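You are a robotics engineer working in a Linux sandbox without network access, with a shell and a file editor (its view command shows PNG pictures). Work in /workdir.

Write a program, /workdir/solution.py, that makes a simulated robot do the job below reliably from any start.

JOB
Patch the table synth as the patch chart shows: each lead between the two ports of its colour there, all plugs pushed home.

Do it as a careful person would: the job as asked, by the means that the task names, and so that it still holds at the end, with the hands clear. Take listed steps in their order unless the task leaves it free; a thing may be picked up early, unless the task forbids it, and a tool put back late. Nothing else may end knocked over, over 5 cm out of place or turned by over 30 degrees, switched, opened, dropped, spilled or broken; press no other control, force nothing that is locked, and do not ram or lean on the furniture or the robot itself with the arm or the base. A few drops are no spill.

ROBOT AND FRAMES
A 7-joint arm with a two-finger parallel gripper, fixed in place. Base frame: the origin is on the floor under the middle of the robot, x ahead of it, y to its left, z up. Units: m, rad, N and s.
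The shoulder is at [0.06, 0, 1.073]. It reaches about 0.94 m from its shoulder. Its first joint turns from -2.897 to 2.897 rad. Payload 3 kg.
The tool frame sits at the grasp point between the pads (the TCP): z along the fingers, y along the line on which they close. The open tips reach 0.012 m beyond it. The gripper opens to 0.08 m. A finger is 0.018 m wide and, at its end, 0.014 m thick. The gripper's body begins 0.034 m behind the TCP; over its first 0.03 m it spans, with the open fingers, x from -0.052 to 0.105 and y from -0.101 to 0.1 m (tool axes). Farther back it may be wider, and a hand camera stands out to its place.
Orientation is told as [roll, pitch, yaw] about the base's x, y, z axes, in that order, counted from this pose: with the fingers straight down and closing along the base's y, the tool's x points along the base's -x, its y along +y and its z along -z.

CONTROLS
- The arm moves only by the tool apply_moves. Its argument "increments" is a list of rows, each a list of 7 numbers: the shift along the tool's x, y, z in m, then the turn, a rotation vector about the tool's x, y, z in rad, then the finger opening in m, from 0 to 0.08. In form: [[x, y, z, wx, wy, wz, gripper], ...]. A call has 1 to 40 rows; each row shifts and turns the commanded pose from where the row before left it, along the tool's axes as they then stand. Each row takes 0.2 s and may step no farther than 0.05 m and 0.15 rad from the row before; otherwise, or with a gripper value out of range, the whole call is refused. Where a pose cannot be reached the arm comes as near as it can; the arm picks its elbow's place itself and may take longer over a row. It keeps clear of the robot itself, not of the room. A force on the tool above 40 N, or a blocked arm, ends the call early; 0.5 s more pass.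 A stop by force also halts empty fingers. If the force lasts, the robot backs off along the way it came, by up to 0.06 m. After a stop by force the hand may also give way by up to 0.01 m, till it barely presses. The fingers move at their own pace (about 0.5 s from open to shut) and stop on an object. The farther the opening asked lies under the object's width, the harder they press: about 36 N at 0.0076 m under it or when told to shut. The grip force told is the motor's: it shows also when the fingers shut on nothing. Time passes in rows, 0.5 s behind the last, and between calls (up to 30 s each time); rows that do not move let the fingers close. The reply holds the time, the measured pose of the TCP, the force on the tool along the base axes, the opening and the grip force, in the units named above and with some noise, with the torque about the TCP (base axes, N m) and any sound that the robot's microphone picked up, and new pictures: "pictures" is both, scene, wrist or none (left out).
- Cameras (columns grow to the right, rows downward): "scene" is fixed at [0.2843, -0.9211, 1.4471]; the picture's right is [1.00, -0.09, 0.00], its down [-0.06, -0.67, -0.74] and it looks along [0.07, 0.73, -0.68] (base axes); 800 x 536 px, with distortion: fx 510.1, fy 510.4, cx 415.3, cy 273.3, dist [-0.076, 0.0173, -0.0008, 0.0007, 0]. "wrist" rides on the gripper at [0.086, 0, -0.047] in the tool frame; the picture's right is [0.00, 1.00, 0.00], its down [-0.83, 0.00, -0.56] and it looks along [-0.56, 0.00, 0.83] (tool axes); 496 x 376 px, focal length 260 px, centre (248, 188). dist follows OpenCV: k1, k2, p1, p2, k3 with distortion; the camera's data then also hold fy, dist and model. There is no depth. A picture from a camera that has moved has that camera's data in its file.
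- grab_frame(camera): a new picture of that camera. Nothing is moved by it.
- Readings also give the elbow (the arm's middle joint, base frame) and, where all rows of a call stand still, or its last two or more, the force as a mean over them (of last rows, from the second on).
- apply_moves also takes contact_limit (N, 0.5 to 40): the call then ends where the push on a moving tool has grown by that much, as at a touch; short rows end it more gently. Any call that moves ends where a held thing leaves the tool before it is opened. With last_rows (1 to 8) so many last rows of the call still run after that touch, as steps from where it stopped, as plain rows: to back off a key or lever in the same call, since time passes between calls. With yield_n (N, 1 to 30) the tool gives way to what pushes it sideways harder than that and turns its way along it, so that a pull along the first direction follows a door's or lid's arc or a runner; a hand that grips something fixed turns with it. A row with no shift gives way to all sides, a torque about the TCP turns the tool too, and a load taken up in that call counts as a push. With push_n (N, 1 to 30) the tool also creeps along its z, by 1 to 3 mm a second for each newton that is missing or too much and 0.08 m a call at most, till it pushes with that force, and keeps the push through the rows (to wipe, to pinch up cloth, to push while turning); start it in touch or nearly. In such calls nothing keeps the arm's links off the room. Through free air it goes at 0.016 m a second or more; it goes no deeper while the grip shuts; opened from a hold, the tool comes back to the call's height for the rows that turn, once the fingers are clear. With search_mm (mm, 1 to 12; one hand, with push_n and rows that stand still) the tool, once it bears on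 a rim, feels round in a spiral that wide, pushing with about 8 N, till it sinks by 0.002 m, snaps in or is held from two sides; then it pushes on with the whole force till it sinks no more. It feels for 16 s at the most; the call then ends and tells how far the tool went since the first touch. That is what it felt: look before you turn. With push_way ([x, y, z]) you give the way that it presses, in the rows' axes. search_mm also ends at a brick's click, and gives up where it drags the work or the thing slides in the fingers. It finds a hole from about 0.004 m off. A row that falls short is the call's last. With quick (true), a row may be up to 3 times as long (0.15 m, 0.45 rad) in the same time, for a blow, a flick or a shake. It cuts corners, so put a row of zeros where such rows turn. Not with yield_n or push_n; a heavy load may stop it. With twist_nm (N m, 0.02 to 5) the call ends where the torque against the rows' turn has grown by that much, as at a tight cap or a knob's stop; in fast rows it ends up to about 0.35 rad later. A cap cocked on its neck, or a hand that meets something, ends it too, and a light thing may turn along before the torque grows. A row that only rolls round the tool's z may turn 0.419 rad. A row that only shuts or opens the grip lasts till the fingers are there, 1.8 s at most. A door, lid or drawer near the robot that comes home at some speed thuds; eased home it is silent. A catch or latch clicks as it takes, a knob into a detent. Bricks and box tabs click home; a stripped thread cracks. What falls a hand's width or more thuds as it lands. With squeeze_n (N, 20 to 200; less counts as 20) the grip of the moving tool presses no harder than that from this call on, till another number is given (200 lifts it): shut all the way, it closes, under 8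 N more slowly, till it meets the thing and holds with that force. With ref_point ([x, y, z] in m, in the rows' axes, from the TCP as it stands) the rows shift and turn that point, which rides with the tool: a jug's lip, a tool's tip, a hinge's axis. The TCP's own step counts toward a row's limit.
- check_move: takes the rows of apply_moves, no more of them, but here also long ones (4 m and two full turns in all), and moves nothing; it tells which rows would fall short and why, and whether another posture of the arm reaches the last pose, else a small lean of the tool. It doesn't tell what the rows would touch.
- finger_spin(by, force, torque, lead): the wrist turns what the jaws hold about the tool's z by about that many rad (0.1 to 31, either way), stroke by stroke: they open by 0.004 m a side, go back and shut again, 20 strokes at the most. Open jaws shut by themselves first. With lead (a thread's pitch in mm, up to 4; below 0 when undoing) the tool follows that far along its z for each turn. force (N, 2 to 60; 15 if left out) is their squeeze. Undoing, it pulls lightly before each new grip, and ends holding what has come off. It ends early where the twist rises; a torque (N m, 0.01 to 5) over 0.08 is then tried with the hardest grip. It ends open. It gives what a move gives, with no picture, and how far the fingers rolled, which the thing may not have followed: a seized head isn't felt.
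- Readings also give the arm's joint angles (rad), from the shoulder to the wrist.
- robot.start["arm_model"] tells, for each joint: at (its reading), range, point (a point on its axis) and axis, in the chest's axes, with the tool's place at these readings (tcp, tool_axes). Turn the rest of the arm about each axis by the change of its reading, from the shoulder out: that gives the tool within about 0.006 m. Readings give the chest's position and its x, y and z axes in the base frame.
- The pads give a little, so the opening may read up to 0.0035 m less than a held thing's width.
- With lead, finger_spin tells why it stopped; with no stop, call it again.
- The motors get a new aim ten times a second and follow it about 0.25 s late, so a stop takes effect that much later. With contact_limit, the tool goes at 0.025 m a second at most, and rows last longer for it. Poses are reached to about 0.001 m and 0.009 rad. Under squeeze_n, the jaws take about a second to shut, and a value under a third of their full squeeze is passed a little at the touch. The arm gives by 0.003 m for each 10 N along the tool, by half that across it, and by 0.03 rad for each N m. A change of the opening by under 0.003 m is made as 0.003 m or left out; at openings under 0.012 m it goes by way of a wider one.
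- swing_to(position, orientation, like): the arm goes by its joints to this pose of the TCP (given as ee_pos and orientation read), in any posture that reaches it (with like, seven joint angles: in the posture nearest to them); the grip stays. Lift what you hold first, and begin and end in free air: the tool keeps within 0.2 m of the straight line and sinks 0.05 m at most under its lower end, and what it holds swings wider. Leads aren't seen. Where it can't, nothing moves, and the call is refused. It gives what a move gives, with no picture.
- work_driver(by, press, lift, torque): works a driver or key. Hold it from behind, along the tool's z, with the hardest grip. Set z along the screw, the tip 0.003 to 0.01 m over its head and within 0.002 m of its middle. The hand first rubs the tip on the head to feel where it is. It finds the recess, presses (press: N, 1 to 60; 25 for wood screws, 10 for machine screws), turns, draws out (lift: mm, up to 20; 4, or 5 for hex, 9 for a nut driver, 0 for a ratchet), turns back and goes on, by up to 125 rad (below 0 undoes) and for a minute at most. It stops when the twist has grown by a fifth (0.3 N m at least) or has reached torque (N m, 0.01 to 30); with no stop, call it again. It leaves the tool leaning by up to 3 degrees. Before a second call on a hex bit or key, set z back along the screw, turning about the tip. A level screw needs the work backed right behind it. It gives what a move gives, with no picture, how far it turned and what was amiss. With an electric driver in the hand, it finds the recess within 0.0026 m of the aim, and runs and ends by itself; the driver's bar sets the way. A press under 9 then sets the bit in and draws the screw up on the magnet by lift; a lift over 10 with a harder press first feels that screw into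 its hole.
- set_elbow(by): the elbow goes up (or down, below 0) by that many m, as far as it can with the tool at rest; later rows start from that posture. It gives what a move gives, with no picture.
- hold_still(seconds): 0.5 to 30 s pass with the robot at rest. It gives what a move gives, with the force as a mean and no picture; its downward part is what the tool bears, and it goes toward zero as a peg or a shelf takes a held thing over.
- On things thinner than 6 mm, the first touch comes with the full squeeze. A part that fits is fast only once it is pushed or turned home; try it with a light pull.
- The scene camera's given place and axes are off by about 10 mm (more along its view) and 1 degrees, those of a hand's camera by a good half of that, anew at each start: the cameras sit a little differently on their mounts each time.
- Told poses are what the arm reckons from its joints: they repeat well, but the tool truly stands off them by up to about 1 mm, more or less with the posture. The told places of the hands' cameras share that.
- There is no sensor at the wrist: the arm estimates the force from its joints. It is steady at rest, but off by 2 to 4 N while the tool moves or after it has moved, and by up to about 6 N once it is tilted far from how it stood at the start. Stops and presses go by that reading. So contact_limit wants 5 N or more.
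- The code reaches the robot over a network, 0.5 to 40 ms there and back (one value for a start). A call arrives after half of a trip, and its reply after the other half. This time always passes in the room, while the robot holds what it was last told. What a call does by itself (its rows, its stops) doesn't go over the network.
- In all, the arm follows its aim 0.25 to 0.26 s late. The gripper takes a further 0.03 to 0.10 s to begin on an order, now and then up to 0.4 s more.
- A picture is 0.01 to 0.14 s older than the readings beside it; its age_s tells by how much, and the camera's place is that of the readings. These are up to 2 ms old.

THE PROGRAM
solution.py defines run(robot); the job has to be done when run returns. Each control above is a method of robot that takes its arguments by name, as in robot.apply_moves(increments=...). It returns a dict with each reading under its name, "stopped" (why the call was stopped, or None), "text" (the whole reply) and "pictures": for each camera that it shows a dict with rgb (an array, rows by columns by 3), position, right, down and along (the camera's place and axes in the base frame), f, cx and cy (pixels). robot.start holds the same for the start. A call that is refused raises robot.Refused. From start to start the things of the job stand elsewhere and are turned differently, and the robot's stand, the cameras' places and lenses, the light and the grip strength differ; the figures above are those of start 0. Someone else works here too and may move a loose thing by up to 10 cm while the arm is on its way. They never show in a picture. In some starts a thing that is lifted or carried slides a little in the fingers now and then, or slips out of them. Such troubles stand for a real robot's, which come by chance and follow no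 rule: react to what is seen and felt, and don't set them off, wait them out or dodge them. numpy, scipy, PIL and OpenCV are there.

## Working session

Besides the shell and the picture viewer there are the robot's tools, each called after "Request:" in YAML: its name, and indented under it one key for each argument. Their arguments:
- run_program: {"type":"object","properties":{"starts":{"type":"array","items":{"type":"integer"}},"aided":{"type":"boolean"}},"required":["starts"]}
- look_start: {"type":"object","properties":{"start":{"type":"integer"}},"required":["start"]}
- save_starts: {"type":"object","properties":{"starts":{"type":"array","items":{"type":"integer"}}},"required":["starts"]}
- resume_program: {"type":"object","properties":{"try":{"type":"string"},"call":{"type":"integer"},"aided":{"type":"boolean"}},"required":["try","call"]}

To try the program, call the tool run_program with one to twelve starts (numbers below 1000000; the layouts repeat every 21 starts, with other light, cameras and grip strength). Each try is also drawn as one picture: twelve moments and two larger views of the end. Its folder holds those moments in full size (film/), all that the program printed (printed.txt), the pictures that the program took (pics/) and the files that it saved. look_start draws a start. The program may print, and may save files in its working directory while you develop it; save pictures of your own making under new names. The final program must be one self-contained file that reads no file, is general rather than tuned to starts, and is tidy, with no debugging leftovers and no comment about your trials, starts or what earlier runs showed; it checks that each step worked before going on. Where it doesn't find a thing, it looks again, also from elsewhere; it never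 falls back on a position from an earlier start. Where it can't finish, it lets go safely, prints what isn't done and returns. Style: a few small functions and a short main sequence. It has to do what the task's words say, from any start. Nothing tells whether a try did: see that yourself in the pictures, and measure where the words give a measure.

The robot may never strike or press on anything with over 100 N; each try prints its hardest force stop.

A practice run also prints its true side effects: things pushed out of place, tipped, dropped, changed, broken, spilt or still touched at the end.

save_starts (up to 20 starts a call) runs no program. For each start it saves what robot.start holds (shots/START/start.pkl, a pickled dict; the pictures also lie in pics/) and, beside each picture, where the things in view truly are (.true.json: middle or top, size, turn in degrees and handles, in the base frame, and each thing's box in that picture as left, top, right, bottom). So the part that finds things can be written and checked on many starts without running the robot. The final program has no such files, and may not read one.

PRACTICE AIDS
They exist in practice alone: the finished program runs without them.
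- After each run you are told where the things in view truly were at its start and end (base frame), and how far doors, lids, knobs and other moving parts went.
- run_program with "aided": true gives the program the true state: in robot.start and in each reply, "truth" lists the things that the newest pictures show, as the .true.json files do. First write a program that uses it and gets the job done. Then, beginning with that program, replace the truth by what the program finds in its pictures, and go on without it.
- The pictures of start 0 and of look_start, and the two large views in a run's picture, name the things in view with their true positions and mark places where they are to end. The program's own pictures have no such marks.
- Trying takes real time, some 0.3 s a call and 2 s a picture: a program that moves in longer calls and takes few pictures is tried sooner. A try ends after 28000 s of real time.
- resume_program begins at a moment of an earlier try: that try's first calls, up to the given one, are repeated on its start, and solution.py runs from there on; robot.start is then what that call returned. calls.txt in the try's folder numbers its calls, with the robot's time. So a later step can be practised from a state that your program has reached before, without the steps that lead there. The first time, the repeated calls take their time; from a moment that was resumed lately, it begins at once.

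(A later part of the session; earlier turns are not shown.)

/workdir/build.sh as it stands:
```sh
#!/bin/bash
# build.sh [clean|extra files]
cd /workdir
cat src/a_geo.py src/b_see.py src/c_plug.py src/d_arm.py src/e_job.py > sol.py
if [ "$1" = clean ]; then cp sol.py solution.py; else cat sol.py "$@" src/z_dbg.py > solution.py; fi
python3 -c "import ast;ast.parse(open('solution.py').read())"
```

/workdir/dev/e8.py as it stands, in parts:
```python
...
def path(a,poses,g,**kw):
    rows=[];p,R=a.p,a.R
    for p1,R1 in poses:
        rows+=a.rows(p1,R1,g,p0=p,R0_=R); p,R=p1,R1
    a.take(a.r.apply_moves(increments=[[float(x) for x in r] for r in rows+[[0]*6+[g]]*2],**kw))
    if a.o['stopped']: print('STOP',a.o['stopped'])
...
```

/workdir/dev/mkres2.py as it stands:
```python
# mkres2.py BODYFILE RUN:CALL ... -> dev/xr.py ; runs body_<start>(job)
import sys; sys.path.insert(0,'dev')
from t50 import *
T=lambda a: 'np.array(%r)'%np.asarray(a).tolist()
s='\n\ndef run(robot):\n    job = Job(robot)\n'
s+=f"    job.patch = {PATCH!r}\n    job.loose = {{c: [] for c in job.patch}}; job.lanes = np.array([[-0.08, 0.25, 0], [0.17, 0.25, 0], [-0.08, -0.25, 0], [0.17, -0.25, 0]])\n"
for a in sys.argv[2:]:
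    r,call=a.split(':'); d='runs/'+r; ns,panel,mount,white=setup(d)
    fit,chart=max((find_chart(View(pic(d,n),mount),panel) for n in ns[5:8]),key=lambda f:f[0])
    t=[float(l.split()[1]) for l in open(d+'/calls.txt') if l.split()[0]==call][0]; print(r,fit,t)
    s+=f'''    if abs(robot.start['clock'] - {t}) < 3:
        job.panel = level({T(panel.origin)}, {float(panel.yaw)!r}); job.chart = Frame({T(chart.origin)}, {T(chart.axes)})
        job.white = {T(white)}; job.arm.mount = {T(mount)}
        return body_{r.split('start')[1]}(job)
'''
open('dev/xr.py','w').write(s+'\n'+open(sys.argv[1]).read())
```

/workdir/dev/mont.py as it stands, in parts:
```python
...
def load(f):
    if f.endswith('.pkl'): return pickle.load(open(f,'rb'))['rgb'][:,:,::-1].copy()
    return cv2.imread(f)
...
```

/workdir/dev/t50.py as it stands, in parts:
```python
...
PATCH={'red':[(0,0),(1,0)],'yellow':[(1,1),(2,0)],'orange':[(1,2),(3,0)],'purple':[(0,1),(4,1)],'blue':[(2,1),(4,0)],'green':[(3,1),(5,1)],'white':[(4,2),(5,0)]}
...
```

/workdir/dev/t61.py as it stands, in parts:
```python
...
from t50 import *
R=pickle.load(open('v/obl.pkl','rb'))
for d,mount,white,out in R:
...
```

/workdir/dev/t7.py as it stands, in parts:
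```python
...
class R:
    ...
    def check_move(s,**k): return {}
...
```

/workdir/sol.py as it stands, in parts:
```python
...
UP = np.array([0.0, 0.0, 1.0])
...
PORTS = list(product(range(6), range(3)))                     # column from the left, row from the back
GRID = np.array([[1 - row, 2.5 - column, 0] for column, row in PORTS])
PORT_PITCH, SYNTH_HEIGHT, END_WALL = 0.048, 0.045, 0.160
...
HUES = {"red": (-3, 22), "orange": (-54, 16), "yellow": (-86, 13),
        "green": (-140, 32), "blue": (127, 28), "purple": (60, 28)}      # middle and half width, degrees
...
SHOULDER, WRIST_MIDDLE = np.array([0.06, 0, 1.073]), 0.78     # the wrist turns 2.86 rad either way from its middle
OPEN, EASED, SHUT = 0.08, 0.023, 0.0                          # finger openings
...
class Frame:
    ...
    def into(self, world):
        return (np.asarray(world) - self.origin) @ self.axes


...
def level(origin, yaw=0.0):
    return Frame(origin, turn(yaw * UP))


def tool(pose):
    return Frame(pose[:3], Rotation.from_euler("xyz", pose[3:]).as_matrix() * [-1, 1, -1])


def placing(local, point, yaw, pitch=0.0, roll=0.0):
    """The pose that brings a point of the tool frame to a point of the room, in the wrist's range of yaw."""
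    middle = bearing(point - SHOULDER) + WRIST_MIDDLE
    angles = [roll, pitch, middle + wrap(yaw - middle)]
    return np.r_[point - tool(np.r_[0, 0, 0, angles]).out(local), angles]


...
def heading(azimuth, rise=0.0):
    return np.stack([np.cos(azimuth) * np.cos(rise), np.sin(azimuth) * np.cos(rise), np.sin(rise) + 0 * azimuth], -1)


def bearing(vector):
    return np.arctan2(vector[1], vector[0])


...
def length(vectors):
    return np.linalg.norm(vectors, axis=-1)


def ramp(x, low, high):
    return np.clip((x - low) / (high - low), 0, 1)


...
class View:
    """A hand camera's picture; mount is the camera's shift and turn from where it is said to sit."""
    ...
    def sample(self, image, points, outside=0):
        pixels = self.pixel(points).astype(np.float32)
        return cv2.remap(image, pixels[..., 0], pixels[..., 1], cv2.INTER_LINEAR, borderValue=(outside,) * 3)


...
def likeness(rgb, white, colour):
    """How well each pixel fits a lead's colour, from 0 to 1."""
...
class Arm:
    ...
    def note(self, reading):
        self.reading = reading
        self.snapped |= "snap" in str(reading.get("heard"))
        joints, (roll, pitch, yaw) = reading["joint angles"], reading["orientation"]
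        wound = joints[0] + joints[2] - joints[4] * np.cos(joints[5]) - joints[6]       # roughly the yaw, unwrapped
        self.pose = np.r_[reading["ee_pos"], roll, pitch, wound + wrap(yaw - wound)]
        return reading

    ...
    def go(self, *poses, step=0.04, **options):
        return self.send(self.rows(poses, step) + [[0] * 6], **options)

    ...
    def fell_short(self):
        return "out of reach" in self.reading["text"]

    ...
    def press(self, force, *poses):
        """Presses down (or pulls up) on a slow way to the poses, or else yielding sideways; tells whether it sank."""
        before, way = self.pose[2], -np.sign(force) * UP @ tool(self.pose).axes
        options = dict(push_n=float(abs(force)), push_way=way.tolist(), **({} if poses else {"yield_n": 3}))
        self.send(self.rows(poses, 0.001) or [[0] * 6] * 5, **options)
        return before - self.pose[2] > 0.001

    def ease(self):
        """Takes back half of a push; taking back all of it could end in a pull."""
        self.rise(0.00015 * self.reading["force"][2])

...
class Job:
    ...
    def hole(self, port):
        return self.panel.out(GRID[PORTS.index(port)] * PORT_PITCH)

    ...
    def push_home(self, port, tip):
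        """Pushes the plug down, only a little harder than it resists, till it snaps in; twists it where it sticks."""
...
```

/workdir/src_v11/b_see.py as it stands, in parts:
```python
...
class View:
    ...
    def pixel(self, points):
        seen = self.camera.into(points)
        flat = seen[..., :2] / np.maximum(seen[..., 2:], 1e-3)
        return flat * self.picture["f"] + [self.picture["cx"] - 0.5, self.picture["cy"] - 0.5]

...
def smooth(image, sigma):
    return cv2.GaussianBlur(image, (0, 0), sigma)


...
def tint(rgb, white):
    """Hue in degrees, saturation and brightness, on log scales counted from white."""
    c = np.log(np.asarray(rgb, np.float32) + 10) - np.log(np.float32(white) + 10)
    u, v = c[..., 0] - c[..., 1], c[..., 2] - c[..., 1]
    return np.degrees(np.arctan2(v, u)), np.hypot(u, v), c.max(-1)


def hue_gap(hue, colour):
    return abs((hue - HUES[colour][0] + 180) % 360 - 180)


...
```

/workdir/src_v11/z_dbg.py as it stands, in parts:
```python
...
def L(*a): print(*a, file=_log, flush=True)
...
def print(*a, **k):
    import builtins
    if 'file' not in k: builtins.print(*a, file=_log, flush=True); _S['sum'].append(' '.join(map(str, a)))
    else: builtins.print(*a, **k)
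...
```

```bash
cd /workdir; cut -c1-220 runs/048_start855/log.txt | sed 's/out of reach, approached as far as the arm can//'
```

```text
REL 0.9
      q 593.4 [-0.024, -0.463, -0.134, 2.93, -0.091, 0.667, -0.845] [ 0.3829 -0.044   0.9365 -0.001  -0.005   0.774 ] [3.665, -3.491]
      q 595.4 [0.304, -0.171, -0.557, 3.035, -0.353, 0.264, -0.675] [ 0.3541 -0.0411  0.8397 -0.004  -0.002   0.771 ] [2.793, -3.316]
      q 596.4 [0.709, -0.29, -1.1, 3.021, -0.806, 0.361, -0.372] [ 0.3444 -0.0384  0.8403  0.      0.      0.77  ] [2.443, -0.524]
  reach 4 apply_moves [0.707, -0.321, -1.129, 3.033, -0.878, 0.38, -0.332] : row 1 (row 1: the arm would meet the robot's body; short by 0.004 m and 0.0 rad)
      q 597.2 [0.707, -0.321, -1.129, 3.033, -0.878, 0.38, -0.332] [ 0.3376 -0.0381  0.8398  0.      0.      0.771 ] [2.269, 0.0]
      q 598.5 [0.667, -0.663, -0.932, 2.878, -0.723, 0.846, -0.394] [ 0.3843 -0.0439  0.9359  0.002   0.002   0.777 ] [3.665, -3.491]
REL 0.3
      q 600.2 [0.564, -0.606, -0.813, 2.896, -0.62, 0.796, 0.134] [ 0.3825 -0.0424  0.9359  0.      0.004   0.178 ] [3.142, -4.189]
      q 602.1 [0.642, -0.229, -0.976, 3.016, -0.637, 0.312, 0.122] [ 0.3532 -0.0378  0.84    0.003  -0.004   0.171 ] [2.094, -1.222]
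      q 603.0 [0.651, -0.272, -1.033, 3.035, -0.787, 0.335, 0.222] [ 0.3425 -0.0373  0.8398 -0.005  -0.007   0.171 ] [1.745, -0.698]
  reach 9 apply_moves [0.721, -0.325, -1.136, 3.03, -0.88, 0.391, 0.278] : row 1 (row 1: the arm would meet the robot's body; short by 0.005 m and 0.0 rad)
      q 603.7 [0.721, -0.325, -1.136, 3.03, -0.88, 0.391, 0.278] [ 0.3378 -0.0369  0.8397 -0.002   0.005   0.171 ] [1.745, 0.0]
      q 605.0 [0.663, -0.681, -0.929, 2.887, -0.733, 0.848, 0.215] [ 0.3822 -0.0415  0.9372  0.002  -0.005   0.178 ] [3.142, -4.189]
REL -0.4
      q 607.0 [0.552, -0.593, -0.791, 2.899, -0.606, 0.78, 0.834] [ 0.3828 -0.0394  0.9354 -0.002  -0.002  -0.526 ] [2.443, -4.887]
      q 608.7 [0.639, -0.229, -0.96, 3.016, -0.642, 0.319, 0.833] [ 0.353  -0.0359  0.8404 -0.002   0.     -0.526 ] [1.396, -1.396]
      q 609.6 [0.668, -0.267, -1.03, 3.03, -0.738, 0.34, 0.89] [ 0.3436 -0.0339  0.8393  0.      0.005  -0.525 ] [1.047, -0.873]
  reach 14 apply_moves [0.744, -0.328, -1.15, 3.028, -0.881, 0.391, 0.983] : row 1 (row 1: the arm would meet the robot's body; short by 0.005 m and 0.0 rad)
      q 610.3 [0.744, -0.328, -1.15, 3.028, -0.881, 0.391, 0.983] [ 0.3385 -0.0336  0.8397 -0.002   0.005  -0.525 ] [1.047, 0.0]
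      q 611.6 [0.668, -0.684, -0.93, 2.889, -0.74, 0.85, 0.935] [ 0.3818 -0.0398  0.9366  0.002  -0.005  -0.531 ] [2.443, -4.887]
REL -1.2
      q 613.9 [0.56, -0.585, -0.789, 2.892, -0.595, 0.778, 1.637] [ 0.3855 -0.0376  0.9361  0.     -0.002  -1.326 ] [1.571, -5.76]
      q 615.9 [0.628, -0.211, -0.925, 3.012, -0.595, 0.305, 1.613] [ 0.3562 -0.0332  0.8401  0.002  -0.002  -1.326 ] [0.698, -1.571]
      q 616.8 [0.642, -0.253, -0.983, 3.032, -0.688, 0.33, 1.663] [ 0.3453 -0.0326  0.8398 -0.003   0.005  -1.326 ] [0.349, -1.047]
  reach 19 apply_moves [0.731, -0.321, -1.131, 3.032, -0.86, 0.384, 1.773] : row 1 (row 1: the arm would meet the robot's body; short by 0.004 m and 0.0 rad)
      q 617.5 [0.731, -0.321, -1.131, 3.032, -0.86, 0.384, 1.773] [ 0.3391 -0.0323  0.8401 -0.003   0.005  -1.326 ] [0.175, 0.0]
      q 618.8 [0.679, -0.66, -0.922, 2.88, -0.717, 0.841, 1.726] [ 0.3857 -0.0368  0.9368  0.     -0.002  -1.326 ] [1.571, -5.76]
REL 1.6
      q 623.9 [0.972, -1.098, -1.246, 2.824, -1.114, 1.215, -0.82] [ 0.3849 -0.0457  0.9357 -0.002  -0.006   1.47  ] [4.363, -2.967]
      q 626.3 [0.894, -0.333, -1.306, 2.971, -0.93, 0.408, -0.986] [ 0.3568 -0.0419  0.8401 -0.007   0.005   1.475 ] [3.491, 0.0]
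      q 627.5 [0.775, -0.309, -1.176, 3.004, -0.852, 0.393, -1.045] [ 0.3472 -0.0405  0.8404  0.007   0.005   1.475 ] [3.316, -0.175]
      q 628.5 [0.717, -0.333, -1.152, 3.032, -0.901, 0.393, -1.026] [ 0.3372 -0.0396  0.8401  0.      0.      1.475 ] [2.967, 0.0]
  reach 25 apply_moves [0.717, -0.333, -1.152, 3.032, -0.901, 0.391, -1.026] : row 1 (row 1: the arm would meet the robot's body; short by 0.011 m and 0.0 rad)
      q 629.2 [0.717, -0.333, -1.152, 3.032, -0.901, 0.391, -1.026] [ 0.3372 -0.0396  0.8401  0.      0.      1.475 ] [2.967, 0.0]
      q 630.5 [0.667, -0.66, -0.934, 2.875, -0.721, 0.843, -1.098] [ 0.3857 -0.0449  0.9364  0.      0.      1.475 ] [4.363, -2.793]
REL 2.4
      q 632.6 [0.806, -0.763, -1.08, 2.847, -0.86, 0.93, -1.792] [ 0.3897 -0.0451  0.9353 -0.002  -0.002   2.271 ] [5.236, -2.094]
      q 634.8 [0.934, -0.339, -1.34, 2.96, -0.916, 0.419, -1.799] [ 0.3594 -0.041   0.8399  0.     -0.002   2.279 ] [4.363, 0.0]
      q 636.1 [0.789, -0.298, -1.185, 3.0, -0.857, 0.372, -1.831] [ 0.35   -0.0392  0.8401  0.      0.005   2.271 ] [4.014, -0.175]
      q 637.0 [0.738, -0.33, -1.164, 3.026, -0.892, 0.391, -1.822] [ 0.3393 -0.0384  0.8398  0.     -0.003   2.271 ] [3.84, 0.0]
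  reach 31 apply_moves [0.73, -0.333, -1.159, 3.03, -0.899, 0.391, -1.819] : row 1 (row 1: the arm would meet the robot's body; short by 0.009 m and 0.0 rad)
      q 637.7 [0.73, -0.333, -1.159, 3.03, -0.899, 0.391, -1.819] [ 0.3376 -0.038   0.8398 -0.002  -0.003   2.271 ] [3.84, 0.0]
      q 639.0 [0.688, -0.656, -0.948, 2.864, -0.721, 0.843, -1.897] [ 0.3891 -0.044   0.9366 -0.002  -0.002   2.28  ] [5.236, -2.094]
  pic 001_end
```

```bash
cd /workdir && cat > dev/body.txt <<'E'
def chatty(job, look=False):
    arm = job.arm; note = arm.note
    def n2(r):
        o = note(r); L('      q', r['clock'], r['joint angles'], arm.pose, 'r %.3f' % length((arm.pose[:3] - SHOULDER)[:2]), r.get("joints allow a turn about the tool's z of"))
        return o
    arm.note = n2
def body_855(job):
    arm = job.arm; arm.opening = SHUT; chatty(job)
    job.check_panel = lambda v: True
    port, yaw = (1, 2), arm.pose[5]
    tip = np.array([-0.004, 0, 0.0626]); f = bearing(job.hole(port) - SHOULDER)
    for rel in (0.9, -1.2, 2.4):
        L('REL', rel)
        arm.go(placing(tip, job.hole(port) + 0.1 * UP + 0.01 * heading(f), f + rel))
        q = arm.reading['joint angles']
        like = [f - 0.5, q[1], 0.7, q[3], 0.5, q[5], f - arm.pose[5] - 0.2]
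        arm.note(arm.robot.swing_to(position=arm.pose[:3].tolist(), orientation=arm.reading['orientation'], like=[*map(float, like)]))
        for dr in (0.01, 0, -0.01, -0.02, -0.03, -0.04):
            arm.go(placing(tip, job.hole(port) + 0.004 * UP + dr * heading(f), f + rel), step=0.02)
            if arm.fell_short(): break
            L('   down', arm.robot.check_move(increments=[[0, 0, 0.01, 0, 0, 0, 0]] * 5)['text'][:200].replace('\n', ' | '))
        arm.go(placing(tip, job.hole(port) + 0.1 * UP + 0.04 * heading(f), f + rel))
    L(arm.robot.start.get('arm_model'))
E
python3 dev/mkres2.py dev/body.txt 044_start855:233 && ./build.sh dev/xr.py
```

```text
044_start855 0.7842538544287283 592.5
```

Request:
resume_program:
  try: "044_start855"
  call: 233

```text
start 855: the program ran to its end; ended at 633 s after 43 calls; force stops 0; side effects: synth orange lead b is still touched; picture: runs/049_start855/film.png
truly, at the start (base frame, m): red lead middle [0.47, 0.236, 0.733]; red plug middle [0.464, 0.114, 0.737], turned 21.0 degrees; red plug middle [0.499, 0.117, 0.737], turned 19.0 degrees; yellow lead middle [0.316, -0.537, 0.733]; yellow plug middle [0.327, -0.415, 0.737], turned 159.0 degrees; yellow plug middle [0.361, -0.423, 0.737], turned 36.0 degrees; orange lead middle [0.31, 0.24, 0.733]; orange plug middle [0.303, 0.118, 0.737], turned 174.0 degrees; orange plug middle [0.339, 0.121, 0.737], turned 150.0 degrees; purple lead middle [0.483, -0.482, 0.734]; purple plug middle [0.518, -0.365, 0.737], turned 155.0 degrees; purple plug middle [0.552, -0.38, 0.737], turned 155.0 degrees; blue lead middle [0.555, 0.234, 0.733]; blue plug middle [0.537, 0.112, 0.737], turned 12.0 degrees; blue plug middle [0.573, 0.112, 0.737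], turned 170.0 degrees; green lead middle [0.405, 0.234, 0.733]
truly, at the end (base frame, m): red lead middle [0.396, 0.006, 0.806]; red plug middle [0.441, -0.055, 0.781], turned -89.0 degrees; red plug middle [0.45, -0.008, 0.781], turned -56.0 degrees; yellow lead middle [0.316, -0.537, 0.733]; yellow plug middle [0.327, -0.415, 0.737], turned 159.0 degrees; yellow plug middle [0.361, -0.423, 0.737], turned 36.0 degrees; orange lead middle [0.38, 0.048, 0.856]; orange plug middle [0.473, 0.144, 0.738], turned 153.0 degrees; orange plug middle [0.385, -0.039, 0.911], turned -42.0 degrees; purple lead middle [0.483, -0.482, 0.734]; purple plug middle [0.518, -0.365, 0.737], turned 155.0 degrees; purple plug middle [0.552, -0.38, 0.737], turned 155.0 degrees; blue lead middle [0.449, -0.132, 0.814]; blue plug middle [0.413, -0.196, 0.781], turned -93.0 degrees; blue plug middle [0.384, -0.093, 0.781], turned -135.0 degrees; green lead middle [0.405, 0.234, 0.733]
```

```bash
cd /workdir; cut -c1-220 runs/049_start855/log.txt | sed 's/out of reach, approached as far as the arm can//'
cat > dev/t62.py <<'E'
import sys; sys.path.insert(0,'dev')
from t50 import *
R=pickle.load(open('v/obl.pkl','rb'))
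H=np.arange(-0.003,0.0305,0.001)
def prof(view,like,hole):
    ray=view.camera.origin-hole
    face=hole+0.006*heading(bearing(ray)+np.linspace(-0.7,0.7,5))+H[:,None,None]*UP
    return length(ray[:2])/ray[2], view.sample(like,face).mean(1)
for d,mount,white,out in R:
    if d[-3:] not in ('860','855','853','642'): continue
    print(d,[n for n,_,_ in out])
    for c in PATCH:
        for port in PATCH[c]:
            if c not in ('white','blue','orange','purple'): continue
            s=''
            for n,p,pan in out[-3:]:
                v=View(p,mount); hole=level(*pan).out(GRID[PORTS.index(port)]*PORT_PITCH)
                t,pr=prof(v,likeness(v.rgb,white,c),hole)
                s+=' | %.2f '%t+''.join(str(min(9,int(x*10))) if x>0.1 else '.' for x in pr)
            print(c[:3],port,s)
E
python3 dev/t62.py
```

```text
REL 0.9
      q 593.4 [-0.038, -0.581, -0.126, 3.018, -0.101, 0.7, -0.84] [ 0.3535 -0.04    0.9363 -0.001  -0.005   0.774 ] r 0.296 [3.665, -3.491]
  reach 2 swing_to [-0.555, -0.637, 0.531, 2.998, 0.461, 0.763, -1.23] ]
      q 595.2 [-0.555, -0.637, 0.531, 2.998, 0.461, 0.763, -1.23] [ 0.3538 -0.04    0.9366  0.002  -0.007   0.773 ] r 0.297 None
      q 596.9 [-0.689, -0.183, 0.691, 3.032, 0.414, 0.274, -1.178] [ 0.3536 -0.0407  0.8397 -0.005   0.005   0.773 ] r 0.296 [3.84, -2.443]
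   down every row is in reach
      q 597.8 [-0.955, -0.279, 1.068, 3.025, 0.794, 0.353, -1.436] [ 0.3439 -0.0388  0.8401  0.003  -0.003   0.773 ] r 0.287 [3.84, -2.269]
   down every row is in reach
      q 598.8 [-1.042, -0.382, 1.225, 3.03, 0.988, 0.435, -1.559] [ 0.3339 -0.038   0.84    0.002   0.002   0.773 ] r 0.277 [3.84, -2.094]
   down every row is in reach
      q 599.7 [-1.11, -0.567, 1.377, 3.032, 1.216, 0.595, -1.689] [ 0.3242 -0.037   0.8399 -0.002   0.      0.775 ] r 0.267 [3.84, -1.92]
   down every row is in reach
      q 602.0 [-1.141, -1.229, 1.609, 3.032, 1.571, 1.225, -1.799] [ 0.3145 -0.0356  0.8395 -0.002   0.      0.775 ] r 0.257 [3.84, -1.745]
   down every row is in reach
  reach 13 apply_moves [-1.141, -1.229, 1.609, 3.032, 1.571, 1.225, -1.799] : row 1 (row 1: joint 4 at its end (1 is at the shoulder); short by 0.012 m and 0.0 rad)
      q 602.7 [-1.141, -1.229, 1.609, 3.032, 1.571, 1.225, -1.799] [ 0.3144 -0.0356  0.8395 -0.002   0.      0.775 ] r 0.257 [3.84, -1.745]
      q 604.8 [-1.319, -1.281, 1.292, 2.806, 1.215, 1.393, -1.768] [ 0.3846 -0.044   0.9356  0.007  -0.002   0.775 ] r 0.328 [3.84, -3.491]
REL -1.2
      q 608.9 [-1.227, -1.443, 1.278, 2.892, 1.253, 1.513, 0.332] [ 0.3557 -0.0342  0.9358  0.     -0.005  -1.321 ] r 0.298 [1.745, -5.585]
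  reach 16 swing_to [-1.035, -1.014, 1.115, 2.932, 1.011, 1.108, 0.499] ]
      q 610.3 [-1.035, -1.014, 1.115, 2.932, 1.011, 1.108, 0.499] [ 0.3559 -0.0337  0.9353  0.002  -0.009  -1.321 ] r 0.298 None
      q 612.0 [-1.279, -0.745, 1.543, 2.923, 1.314, 0.775, 0.356] [ 0.3551 -0.0334  0.8403  0.      0.     -1.321 ] r 0.297 [1.745, -4.538]
   down every row is in reach
      q 612.9 [-1.25, -0.742, 1.524, 2.948, 1.319, 0.778, 0.36] [ 0.3454 -0.033   0.8395 -0.004   0.007  -1.33  ] r 0.287 [1.745, -4.363]
   down every row is in reach
      q 613.9 [-1.192, -0.75, 1.501, 2.981, 1.333, 0.775, 0.368] [ 0.336  -0.0313  0.8402  0.      0.     -1.33  ] r 0.278 [1.745, -4.189]
   down every row is in reach
      q 614.8 [-1.134, -0.757, 1.482, 3.014, 1.349, 0.77, 0.368] [ 0.3259 -0.0299  0.8403  0.002  -0.007  -1.321 ] r 0.268 [1.745, -4.014]
   down every row is in reach
      q 615.7 [-1.117, -0.949, 1.531, 3.032, 1.452, 0.958, 0.347] [ 0.3162 -0.0286  0.8394 -0.002   0.002  -1.33  ] r 0.258 [1.745, -3.84]
   down every row is in reach
  reach 27 apply_moves [-1.115, -1.232, 1.609, 3.032, 1.571, 1.232, 0.332] : row 1 (row 1: joint 4 at its end (1 is at the shoulder); short by 0.009 m and 0.0 rad)
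      q 616.5 [-1.115, -1.232, 1.609, 3.032, 1.571, 1.232, 0.332] [ 0.315  -0.0285  0.8397 -0.002   0.002  -1.33  ] r 0.257 [1.745, -3.84]
      q 617.8 [-1.297, -1.29, 1.292, 2.808, 1.216, 1.395, 0.358] [ 0.385  -0.038   0.9357  0.      0.002  -1.33  ] r 0.327 [1.745, -5.585]
REL 2.4
      q 624.3 [-0.925, -0.808, 0.958, 2.939, 0.829, 0.935, -3.002] [ 0.36   -0.0407  0.9357 -0.003   0.      2.28  ] r 0.303 [5.411, -1.92]
  reach 30 swing_to [-0.597, -0.614, 0.576, 2.978, 0.478, 0.756, -2.751] ]
      q 625.6 [-0.597, -0.614, 0.576, 2.978, 0.478, 0.756, -2.751] [ 0.3601 -0.0407  0.9351 -0.003   0.      2.28  ] r 0.303 None
      q 627.3 [-0.695, -0.169, 0.684, 3.012, 0.401, 0.284, -2.676] [ 0.3594 -0.0406  0.8403  0.     -0.003   2.272 ] r 0.302 [5.236, -1.047]
   down every row is in reach
      q 628.2 [-0.834, -0.223, 0.899, 3.03, 0.613, 0.3, -2.817] [ 0.3493 -0.0391  0.8401 -0.002   0.005   2.279 ] r 0.292 [5.236, -0.873]
   down every row is in reach
      q 629.2 [-0.984, -0.319, 1.127, 3.03, 0.873, 0.384, -2.985] [ 0.3388 -0.0385  0.8401 -0.002  -0.004   2.271 ] r 0.281 [5.236, -0.698]
   down every row is in reach
      q 630.1 [-1.063, -0.436, 1.285, 3.032, 1.065, 0.475, -3.091] [ 0.3301 -0.0365  0.8397  0.005   0.003   2.271 ] r 0.273 [5.236, -0.524]
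   down every row is in reach
      q 631.2 [-1.124, -0.717, 1.445, 3.035, 1.335, 0.735, -3.246] [ 0.3195 -0.0352  0.8401 -0.005   0.004   2.276 ] r 0.262 [5.236, -0.349]
   down every row is in reach
  reach 41 apply_moves [-1.148, -1.011, 1.543, 3.032, 1.47, 1.023, -3.292] : row 1 (row 1: joint 4 at its end (1 is at the shoulder); short by 0.005 m and 0.0 rad)
      q 631.9 [-1.148, -1.011, 1.543, 3.032, 1.47, 1.023, -3.292] [ 0.3147 -0.0361  0.8405  0.002  -0.005   2.276 ] r 0.257 [5.236, -0.349]
      q 633.4 [-1.265, -1.094, 1.255, 2.808, 1.115, 1.223, -3.203] [ 0.3895 -0.0442  0.9359  0.002  -0.004   2.276 ] r 0.332 [5.411, -1.92]
{'at': [0.00489, -0.43703, -0.01082, 2.71992, -0.00576, 0.85957, -0.0014], 'range': [[-2.86234, 2.86234], [-1.72788, 1.72788], [-2.86234, 2.86234], [0.10472, 3.03687], [-2.86234, 2.86234], [-0.57596, 3.12414], [-3.64774,
  pic 001_end
runs/042_start642 [123, 275, 322, 417, 470, 517, 612, 704]
ora (1, 2)  | 0.34 .................................. | 0.51 .................................. | 0.84 ......2466777888899999999999999999
ora (3, 0)  | 0.38 .................................. | 0.32 ................................13 | 0.22 ..................................
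pur (0, 1)  | 0.34 .................................. | 0.72 .................................. | 0.94 ...25899999999999998751...15899999
pur (4, 1)  | 0.60 ....235567777888899999999999999999 | 0.22 ..................1111222333445555 | 0.29 ...................112334456667788
blu (2, 1)  | 0.16 ......................112234567899 | 0.27 .................................. | 0.52 ...1234556666777888999999999999999
blu (4, 0)  | 0.60 .........1122334567889999999999999 | 0.37 .........1112222334445556677788999 | 0.07 .........1111122223334455566666777
whi (4, 2)  | 0.67 1..3799999999999999999999999999999 | 0.24 7999999999999999999999999999999999 | 0.52 ...1467777777888888888888888888888
whi (5, 0)  | 0.83 ..26999999999999999999999999999999 | 0.53 2478999999999999999999999999999999 | 0.25 ..................................
runs/044_start853 [116, 222, 272, 323, 371, 415, 467, 514, 561, 718, 766, 808]
ora (1, 2)  | 1.29 ......2688899999999999999999999999 | 0.47 ......1223445566778899999999999999 | 0.60 .............112223345667889999999
ora (3, 0)  | 0.73 ........12233344455667778888888998 | 0.40 ........................1223456777 | 0.67 .......122344556667788888999999999
pur (0, 1)  | 1.45 ....1589999999962....1699999999999 | 0.71 ....258999999999999999999999999999 | 0.33 ..................................
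pur (4, 1)  | 0.56 ..13578889999999999999999999999999 | 0.29 .................................. | 0.96 ..13799999999999999999999999999999
blu (2, 1)  | 0.99 ...1589999999999999999999999999999 | 0.28 ....111222233344556677889999999999 | 0.54 ...2345666667777788899999999999999
blu (4, 0)  | 0.50 .................................. | 0.46 .................................. | 0.90 ....122211122212223333333334444444
whi (4, 2)  | 0.70 56889999998763....1234579999999999 | 0.24 .................................. | 1.06 ........................1222333444
whi (5, 0)  | 0.26 9999999999999999999999999999999999 | 0.61 .................................. | 1.13 6665555555442.....................
runs/044_start855 [218, 271, 296, 369, 418, 463, 519, 569, 615, 713, 762]
ora (1, 2)  | 0.37 .................................. | 0.55 .................................. | 0.29 ..............................1122
ora (3, 0)  | 0.69 .................12357888889999998 | 0.44 ..................1123345667788888 | 0.46 .........................111122233
pur (0, 1)  | 0.70 .................................. | 0.81 .................................. | 0.28 ..................................
pur (4, 1)  | 0.58 ..13678999999999999999999999999999 | 0.25 ...1111222222333444556677889999999 | 0.66 6789999999999999999999999999999999
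blu (2, 1)  | 0.44 ...2344555666677778889999999999999 | 0.38 .................................. | 0.20 ..........................11345789
blu (4, 0)  | 0.77 ...3689999999999999999999999999999 | 0.46 ..12345566667778888999999999999999 | 0.69 ...1356778888889999999999999999999
whi (4, 2)  | 0.44 9999999998643333344444578899999999 | 0.15 9999999999999999999999999999999999 | 0.72 ..15899999999999999999999999999999
whi (5, 0)  | 0.91 9999998443344799999999999999999999 | 0.58 2369999999999999999999999999999999 | 0.91 8524788999999999999999999999999999
runs/044_start860 [118, 219, 269, 347, 396, 440, 489, 541, 640, 694, 738]
ora (1, 2)  | 1.08 .....26999999999999999999999999999 | 0.57 .....13567889999999999999999999999 | 0.88 .....14788999999999999999999999999
ora (3, 0)  | 0.46 .................................. | 0.14 ................................11 | 0.23 ......................122345677888
pur (0, 1)  | 1.21 ...3899999999999999999999999999999 | 0.70 ..14799999999987541....12238999999 | 0.98 ...38999999999999987653....2346999
pur (4, 1)  | 0.38 ..12445667788999999999999999999999 | 0.28 .................................. | 0.31 ............1111112223334445555566
blu (2, 1)  | 0.76 ..14899999999999999999999999999999 | 0.24 1122233333334444556677889999999999 | 0.55 ..13578899999999999999999999999999
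blu (4, 0)  | 0.23 ................111111122233445566 | 0.29 .................................. | 0.07 3333344444444444444455555566666777
whi (4, 2)  | 0.59 .159999999999999999999999999999999 | 0.42 .................................. | 0.54 ..36666666666666666666666666666666
whi (5, 0)  | 0.08 8888888888888888888888888888888888 | 0.51 .................................. | 0.26 ..................................
```

```bash
cd /workdir && cat > dev/t63.py <<'E'
import sys; sys.path.insert(0,'dev')
from t50 import *
R=pickle.load(open('v/obl.pkl','rb'))
H=np.arange(-0.0015,0.0305,0.00025)
def like2(rgb,white,c):
    if c=='white': return likeness(rgb,white,c)
    hue,s,b=tint(smooth(rgb,0.6),white)
    return ramp(hue_gap(hue,c)/HUES[c][1],1.4,0.8)*ramp(b,-1.7,-1.2)*ramp(s,0.3,0.65)
res={c:[] for c in PATCH}; crops=[]
for d,mount,white,out in R:
    for n,p,pan in out[-5:]:
        v=View(p,mount)
        for c in PATCH:
            like=like2(v.rgb,white,c)
            for port in PATCH[c]:
                hole=level(*pan).out(GRID[PORTS.index(port)]*PORT_PITCH)
                ray=v.camera.origin-hole; t=length(ray[:2])/ray[2]
                px=v.pixel(hole)
                if t<0.7 or not(20<px[0]<476 and 20<px[1]<280): continue
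                face=hole+0.006*heading(bearing(ray)+np.linspace(-0.5,0.5,5))+H[:,None,None]*UP
                pr=v.sample(like,face).mean(1)
                if pr[-30:].mean()<0.6: continue
                if c=='white' and pr[30:60].mean()<0.6: continue
                h=H[np.argmax(pr>0.5)]*1000; res[c].append(h)
                if h>1.4 or (d[-3:] in('853','642') and c=='purple'):
                    print(len(crops),d[-3:],n,c,port,'%.2f'%t,round(h,2))
                    crops.append(cv2.resize(cv2.getRectSubPix(v.rgb,(50,50),tuple(px)),None,fx=3,fy=3,interpolation=cv2.INTER_CUBIC))
for c in res: print(c,len(res[c]),np.percentile(res[c],[0,10,25,50,75,90,100]))
crops+=[crops[0]*0]*(-len(crops)%8)
cv2.imwrite('v/a.png',np.vstack([np.hstack(crops[i:i+8]) for i in range(0,len(crops),8)])[...,::-1])
E
python3 dev/t63.py; sed -n 110,160p src/b_see.py
```

```text
0 421 511 orange (3, 0) 1.09 3.25
1 421 511 purple (4, 1) 1.30 1.75
2 421 511 blue (4, 0) 1.32 6.5
3 421 511 white (4, 2) 1.32 6.75
4 421 608 orange (1, 2) 0.89 2.25
5 421 655 purple (4, 1) 0.71 1.75
6 421 655 white (5, 0) 1.01 2.0
7 422 659 blue (4, 0) 0.74 1.75
8 424 527 red (0, 0) 0.89 6.75
9 424 571 orange (1, 2) 1.10 4.75
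10 424 571 blue (2, 1) 0.77 1.75
11 424 625 purple (0, 1) 0.70 1.75
12 424 719 blue (4, 0) 0.74 1.5
13 425 1123 orange (1, 2) 0.70 3.75
14 426 520 yellow (2, 0) 0.92 10.0
15 426 756 blue (4, 0) 0.71 2.0
16 426 756 white (4, 2) 0.74 2.25
17 428 513 orange (3, 0) 1.07 1.5
18 428 666 red (0, 0) 0.71 4.5
19 428 714 white (4, 2) 0.94 5.0
20 429 666 red (0, 0) 0.70 7.75
21 429 841 red (0, 0) 0.93 2.5
22 431 514 purple (4, 1) 0.93 2.25
23 431 620 orange (3, 0) 1.04 8.75
24 431 620 purple (4, 1) 1.20 2.25
25 431 620 blue (2, 1) 0.74 1.75
26 431 728 blue (4, 0) 0.71 2.0
27 431 728 white (5, 0) 0.95 1.5
28 433 619 orange (1, 2) 1.24 1.75
29 433 713 green (5, 1) 1.12 1.5
30 435 705 blue (4, 0) 0.74 1.5
31 435 705 green (5, 1) 0.96 3.25
32 436 526 purple (4, 1) 0.90 2.0
33 437 533 orange (1, 2) 1.02 2.25
34 437 725 blue (4, 0) 0.85 21.25
35 630 710 white (4, 2) 0.98 2.0
36 633 600 orange (3, 0) 0.98 2.75
37 633 626 orange (3, 0) 0.97 2.0
38 633 674 blue (4, 0) 0.70 8.75
39 635 690 blue (4, 0) 1.17 2.25
40 635 739 white (5, 0) 0.94 1.5
41 636 608 orange (3, 0) 0.89 3.75
42 636 888 orange (1, 2) 0.78 14.5
43 637 581 blue (4, 0) 0.71 2.0
44 637 685 white (5, 0) 0.93 2.0
45 639 596 orange (1, 2) 1.03 2.5
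46 639 692 yellow (1, 1) 0.73 13.75
47 639 692 orange (1, 2) 0.84 2.25
48 640 472 red (0, 0) 0.93 1.5
49 640 520 orange (1, 2) 1.04 11.0
50 640 569 red (0, 0) 0.97 1.5
51 642 470 purple (0, 1) 0.73 0.75
52 642 704 red (0, 0) 0.89 13.75
53 642 704 purple (0, 1) 0.94 1.0
54 643 586 orange (1, 2) 0.79 1.75
55 643 679 orange (1, 2) 1.21 2.25
56 644 644 orange (1, 2) 0.83 23.0
57 644 752 green (5, 1) 0.75 2.25
58 644 798 blue (4, 0) 0.91 1.5
59 644 798 white (4, 2) 0.95 3.0
60 648 567 orange (1, 2) 0.71 10.75
61 648 567 purple (0, 1) 0.93 9.75
62 648 707 blue (4, 0) 0.87 13.75
63 649 612 orange (1, 2) 0.71 3.25
64 649 612 blue (2, 1) 0.93 22.0
65 841 516 white (5, 0) 0.82 3.0
66 841 612 red (0, 0) 0.89 7.25
67 841 612 yellow (1, 1) 0.73 13.0
68 841 612 orange (1, 2) 0.85 2.0
69 841 659 blue (4, 0) 0.74 3.0
70 842 665 blue (4, 0) 0.75 1.75
71 844 513 orange (1, 2) 1.12 1.75
72 844 612 blue (4, 0) 0.91 23.75
73 844 660 purple (4, 1) 0.72 1.75
74 844 660 blue (4, 0) 0.76 2.25
75 845 545 white (4, 2) 0.99 1.5
76 845 545 white (5, 0) 1.14 5.75
77 845 957 green (3, 1) 1.08 2.5
78 846 1049 blue (4, 0) 0.86 26.0
79 848 509 red (1, 0) 0.76 12.5
80 848 509 orange (3, 0) 1.07 2.75
81 848 509 blue (2, 1) 0.77 1.5
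82 848 556 blue (4, 0) 0.74 2.0
83 848 700 orange (1, 2) 0.85 2.5
84 851 532 blue (4, 0) 0.70 2.0
85 851 532 white (5, 0) 0.93 4.25
86 851 580 red (1, 0) 0.76 12.0
87 851 621 white (4, 2) 0.85 1.5
88 851 716 green (3, 1) 0.71 2.25
89 853 561 purple (0, 1) 0.94 2.25
90 853 718 orange (1, 2) 1.29 1.5
91 853 766 purple (0, 1) 0.71 2.0
92 853 808 purple (4, 1) 0.96 0.5
93 854 567 red (1, 0) 0.72 8.25
94 854 567 purple (0, 1) 0.92 7.75
95 854 705 blue (4, 0) 0.87 22.75
96 854 705 white (4, 2) 1.02 2.0
97 855 762 green (5, 1) 0.90 5.75
98 860 541 blue (4, 0) 0.77 13.25
99 860 541 green (5, 1) 0.91 2.25
100 860 640 red (1, 0) 0.94 12.75
101 860 640 orange (1, 2) 1.08 1.5
102 860 694 red (0, 0) 0.70 9.5
103 860 738 yellow (1, 1) 0.76 7.25
104 860 738 orange (1, 2) 0.88 1.5
red 64 [-1.5  -1.42 -0.25  0.25  0.81  7.6  13.75]
yellow 17 [-0.25 -0.25  0.    0.25  1.25 11.2  13.75]
orange 44 [-1.5   0.32  0.75  1.75  2.75  7.55 23.  ]
purple 61 [-1.5   0.    0.5   0.75  1.    2.    9.75]
blue 41 [-1.5   0.25  0.75  1.75  2.25 21.25 26.  ]
green 15 [-1.5  -0.05  0.38  1.    2.25  2.95  5.75]
white 58 [-1.5  -1.5  -0.25  0.38  1.44  2.48  6.75]


def ring_pixels(view, panel, reach):
    """The pixels of the middles of those rings that show within reach of their places, by port number."""
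    rays, radii = heading(np.arange(32) * np.pi / 16), np.arange(0.0058, 0.0126, 0.0002)
    grey, found = log_grey(view.rgb), {}
    for number, place in enumerate(panel.out(GRID * PORT_PITCH)):
        points = lattice(level(place), (reach + 0.02,) * 2, 0.001)
        score = ring_score(view.sample(view.rgb, points), 0.001)[20:-20, 20:-20]
        middle = points[20:-20, 20:-20].reshape(-1, 3)[score.argmax()]
        profile = view.sample(grey, middle + rays[:, None] * radii[:, None], np.nan)
        rise = np.maximum(np.nan_to_num(profile[:, 4:] - profile[:, :-4]), 0) ** 2
        rise *= (rise > 0.3 * rise.max(1, keepdims=True)) * (np.ptp(profile, axis=1, keepdims=True) < 0.7)
        clear = rise.max(1) > 0.001
        if score.max() < 0.15 or clear.sum() < 20:
            continue
        rim = rise[clear] @ radii[2:-2] / rise[clear].sum(1)
        terms, weights = np.c_[rays[clear, :2], np.ones(len(rim))], np.ones(len(rim))
        for _ in range(8):
            circle = np.linalg.lstsq(terms * weights[:, None], rim * weights, rcond=None)[0]
            weights = 1 / (1 + ((terms @ circle - rim) / 0.0005) ** 2)
        if weights.sum() > 16 and abs(circle[2] - 0.009) < 0.0015:
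            found[number] = view.pixel(middle + [*circle[:2], 0])
    return found


def fit_panel(shots, panel, mount, slack):
    """The panel's frame and the camera's mount that explain the rings in the shots.

    slack tells how far the panel's x, y, z and yaw and the mount's six numbers may be off.
    """
    start = np.r_[panel.origin, panel.yaw, mount]

    def misses(change):
        x = start + change * slack
        ports = level(x[:3], x[3]).out(GRID * PORT_PITCH)
        rows = [View(picture, x[4:]).pixel(ports[list(rings)]) - list(rings.values())
                for picture, rings in shots if rings]
        return np.concatenate([*rows, change], axis=None)

    change = np.zeros(10)
    for pixels in (5, 0.5):
        change = least_squares(misses, change, loss="soft_l1", f_scale=pixels).x
    x = start + change * slack
    return level(x[:3], x[3]), x[4:]


def panel_print(view, panel, margin=0.0):
    top = view.sample(view.rgb, lattice(panel, (0.1 + margin, 0.146 + margin), 0.002))
    dark = darkness(top, 0.002)
    return smooth(dark, 1) - smooth(dark, 4)
```

View /workdir/v/a.png

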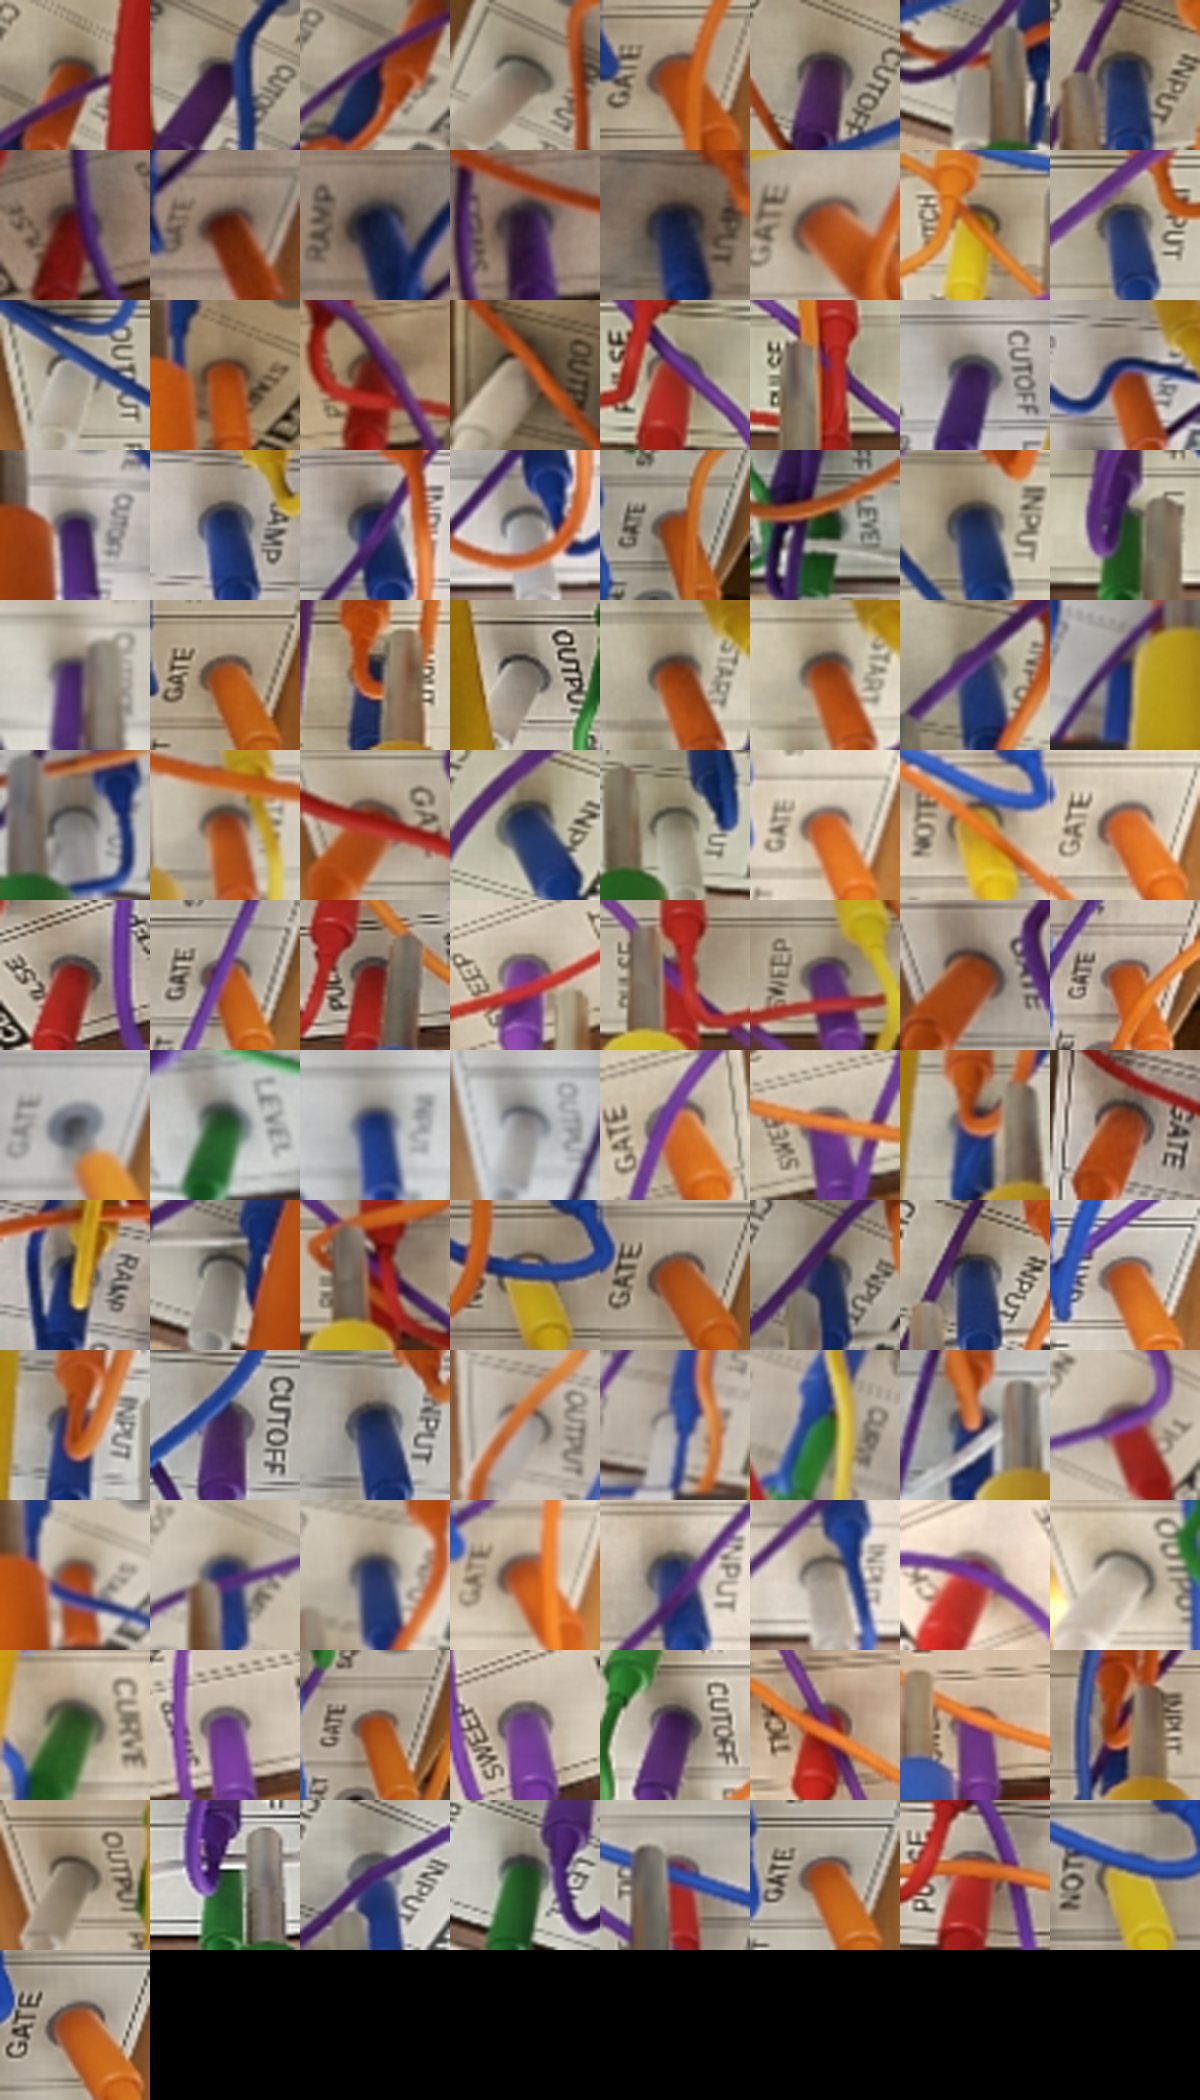

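```bash
cd /workdir && cat > dev/body.txt <<'E'
def body_860(job):
    arm = job.arm; arm.opening = SHUT; port = (4, 0); hole = job.hole(port)
    def z(tag):
        r = arm.robot.grab_frame(camera='wrist')
        L('ZZ', tag, [(t['centre'][2], t['foot_top_z']) for t in r['truth'] if t['name'] == 'blue plug'][:1], arm.pose[2], arm.reading['force'], arm.snapped)
    job.push_home(port, np.array([0, 0, 0.056])); z('home')
    for dz in (0.001, 0.002, 0.003, 0.004, 0.005, 0.007):
        arm.press(3); z('rest')
        roll, pitch, yaw = arm.pose[3:]; held = tool(arm.pose).into(hole); arm.snapped = False
        arm.go(*(placing(held, hole + dz * UP, yaw + by, pitch, roll) for by in (0.26, -0.26, 0.26, -0.26, 0.26, -0.26, 0)), step=0.001)
        z(f'pulled {dz}')
        for f in (6, 12, 18, 24):
            arm.press(f); z(f'  pressed {f}')
        arm.ease()
E
python3 dev/mkres2.py dev/body.txt 044_start860:272 && ./build.sh dev/xr.py
```

```text
044_start860 0.7624781485508991 674.6
```

Request:
resume_program:
  try: "044_start860"
  call: 272
  aided: true

```text
start 860: the program ran to its end; ended at 779 s after 86 calls; force stops 0; side effects: synth blue lead a is still touched; synth purple lead is still touched; synth blue lead is still touched; picture: runs/050_start860/film.png
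truly, at the start (base frame, m): red lead middle [0.116, 0.622, 0.733]; red plug middle [0.192, 0.526, 0.737], turned 62.0 degrees; red plug middle [0.216, 0.552, 0.737], turned 61.0 degrees; yellow lead middle [0.511, -0.05, 0.733]; yellow plug middle [0.448, 0.055, 0.737], turned 23.0 degrees; yellow plug middle [0.481, 0.069, 0.737], turned 23.0 degrees; orange lead middle [0.021, 0.516, 0.733]; orange plug middle [0.087, 0.413, 0.737], turned -149.0 degrees; orange plug middle [0.115, 0.437, 0.737], turned -173.0 degrees; purple lead middle [0.742, 0.185, 0.733]; purple plug middle [0.621, 0.207, 0.737], turned -117.0 degrees; purple plug middle [0.632, 0.241, 0.737], turned 121.0 degrees; blue lead middle [0.154, 0.675, 0.733]; blue plug middle [0.242, 0.59, 0.737], turned 71.0 degrees; blue plug middle [0.263, 0.619, 0.737], turned -139.0 degrees; green lead middle [0.086, 0.558, 0.733]
truly, at the end (base frame, m): red lead middle [0.116, 0.622, 0.733]; red plug middle [0.192, 0.526, 0.737], turned 62.0 degrees; red plug middle [0.216, 0.552, 0.737], turned 62.0 degrees; yellow lead middle [0.511, -0.05, 0.733]; yellow plug middle [0.448, 0.055, 0.737], turned 23.0 degrees; yellow plug middle [0.481, 0.069, 0.737], turned 23.0 degrees; orange lead middle [0.021, 0.516, 0.733]; orange plug middle [0.087, 0.413, 0.737], turned -149.0 degrees; orange plug middle [0.115, 0.437, 0.737], turned -173.0 degrees; purple lead middle [0.361, 0.338, 0.817]; purple plug middle [0.362, 0.239, 0.781], turned -38.0 degrees; purple plug middle [0.273, 0.409, 0.781], turned -64.0 degrees; blue lead middle [0.499, 0.248, 0.764]; blue plug middle [0.404, 0.261, 0.781], turned 121.0 degrees; green lead middle [0.086, 0.558, 0.733]; green plug middle [0.159, 0.459, 0.737], turned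 52.0 degrees
```

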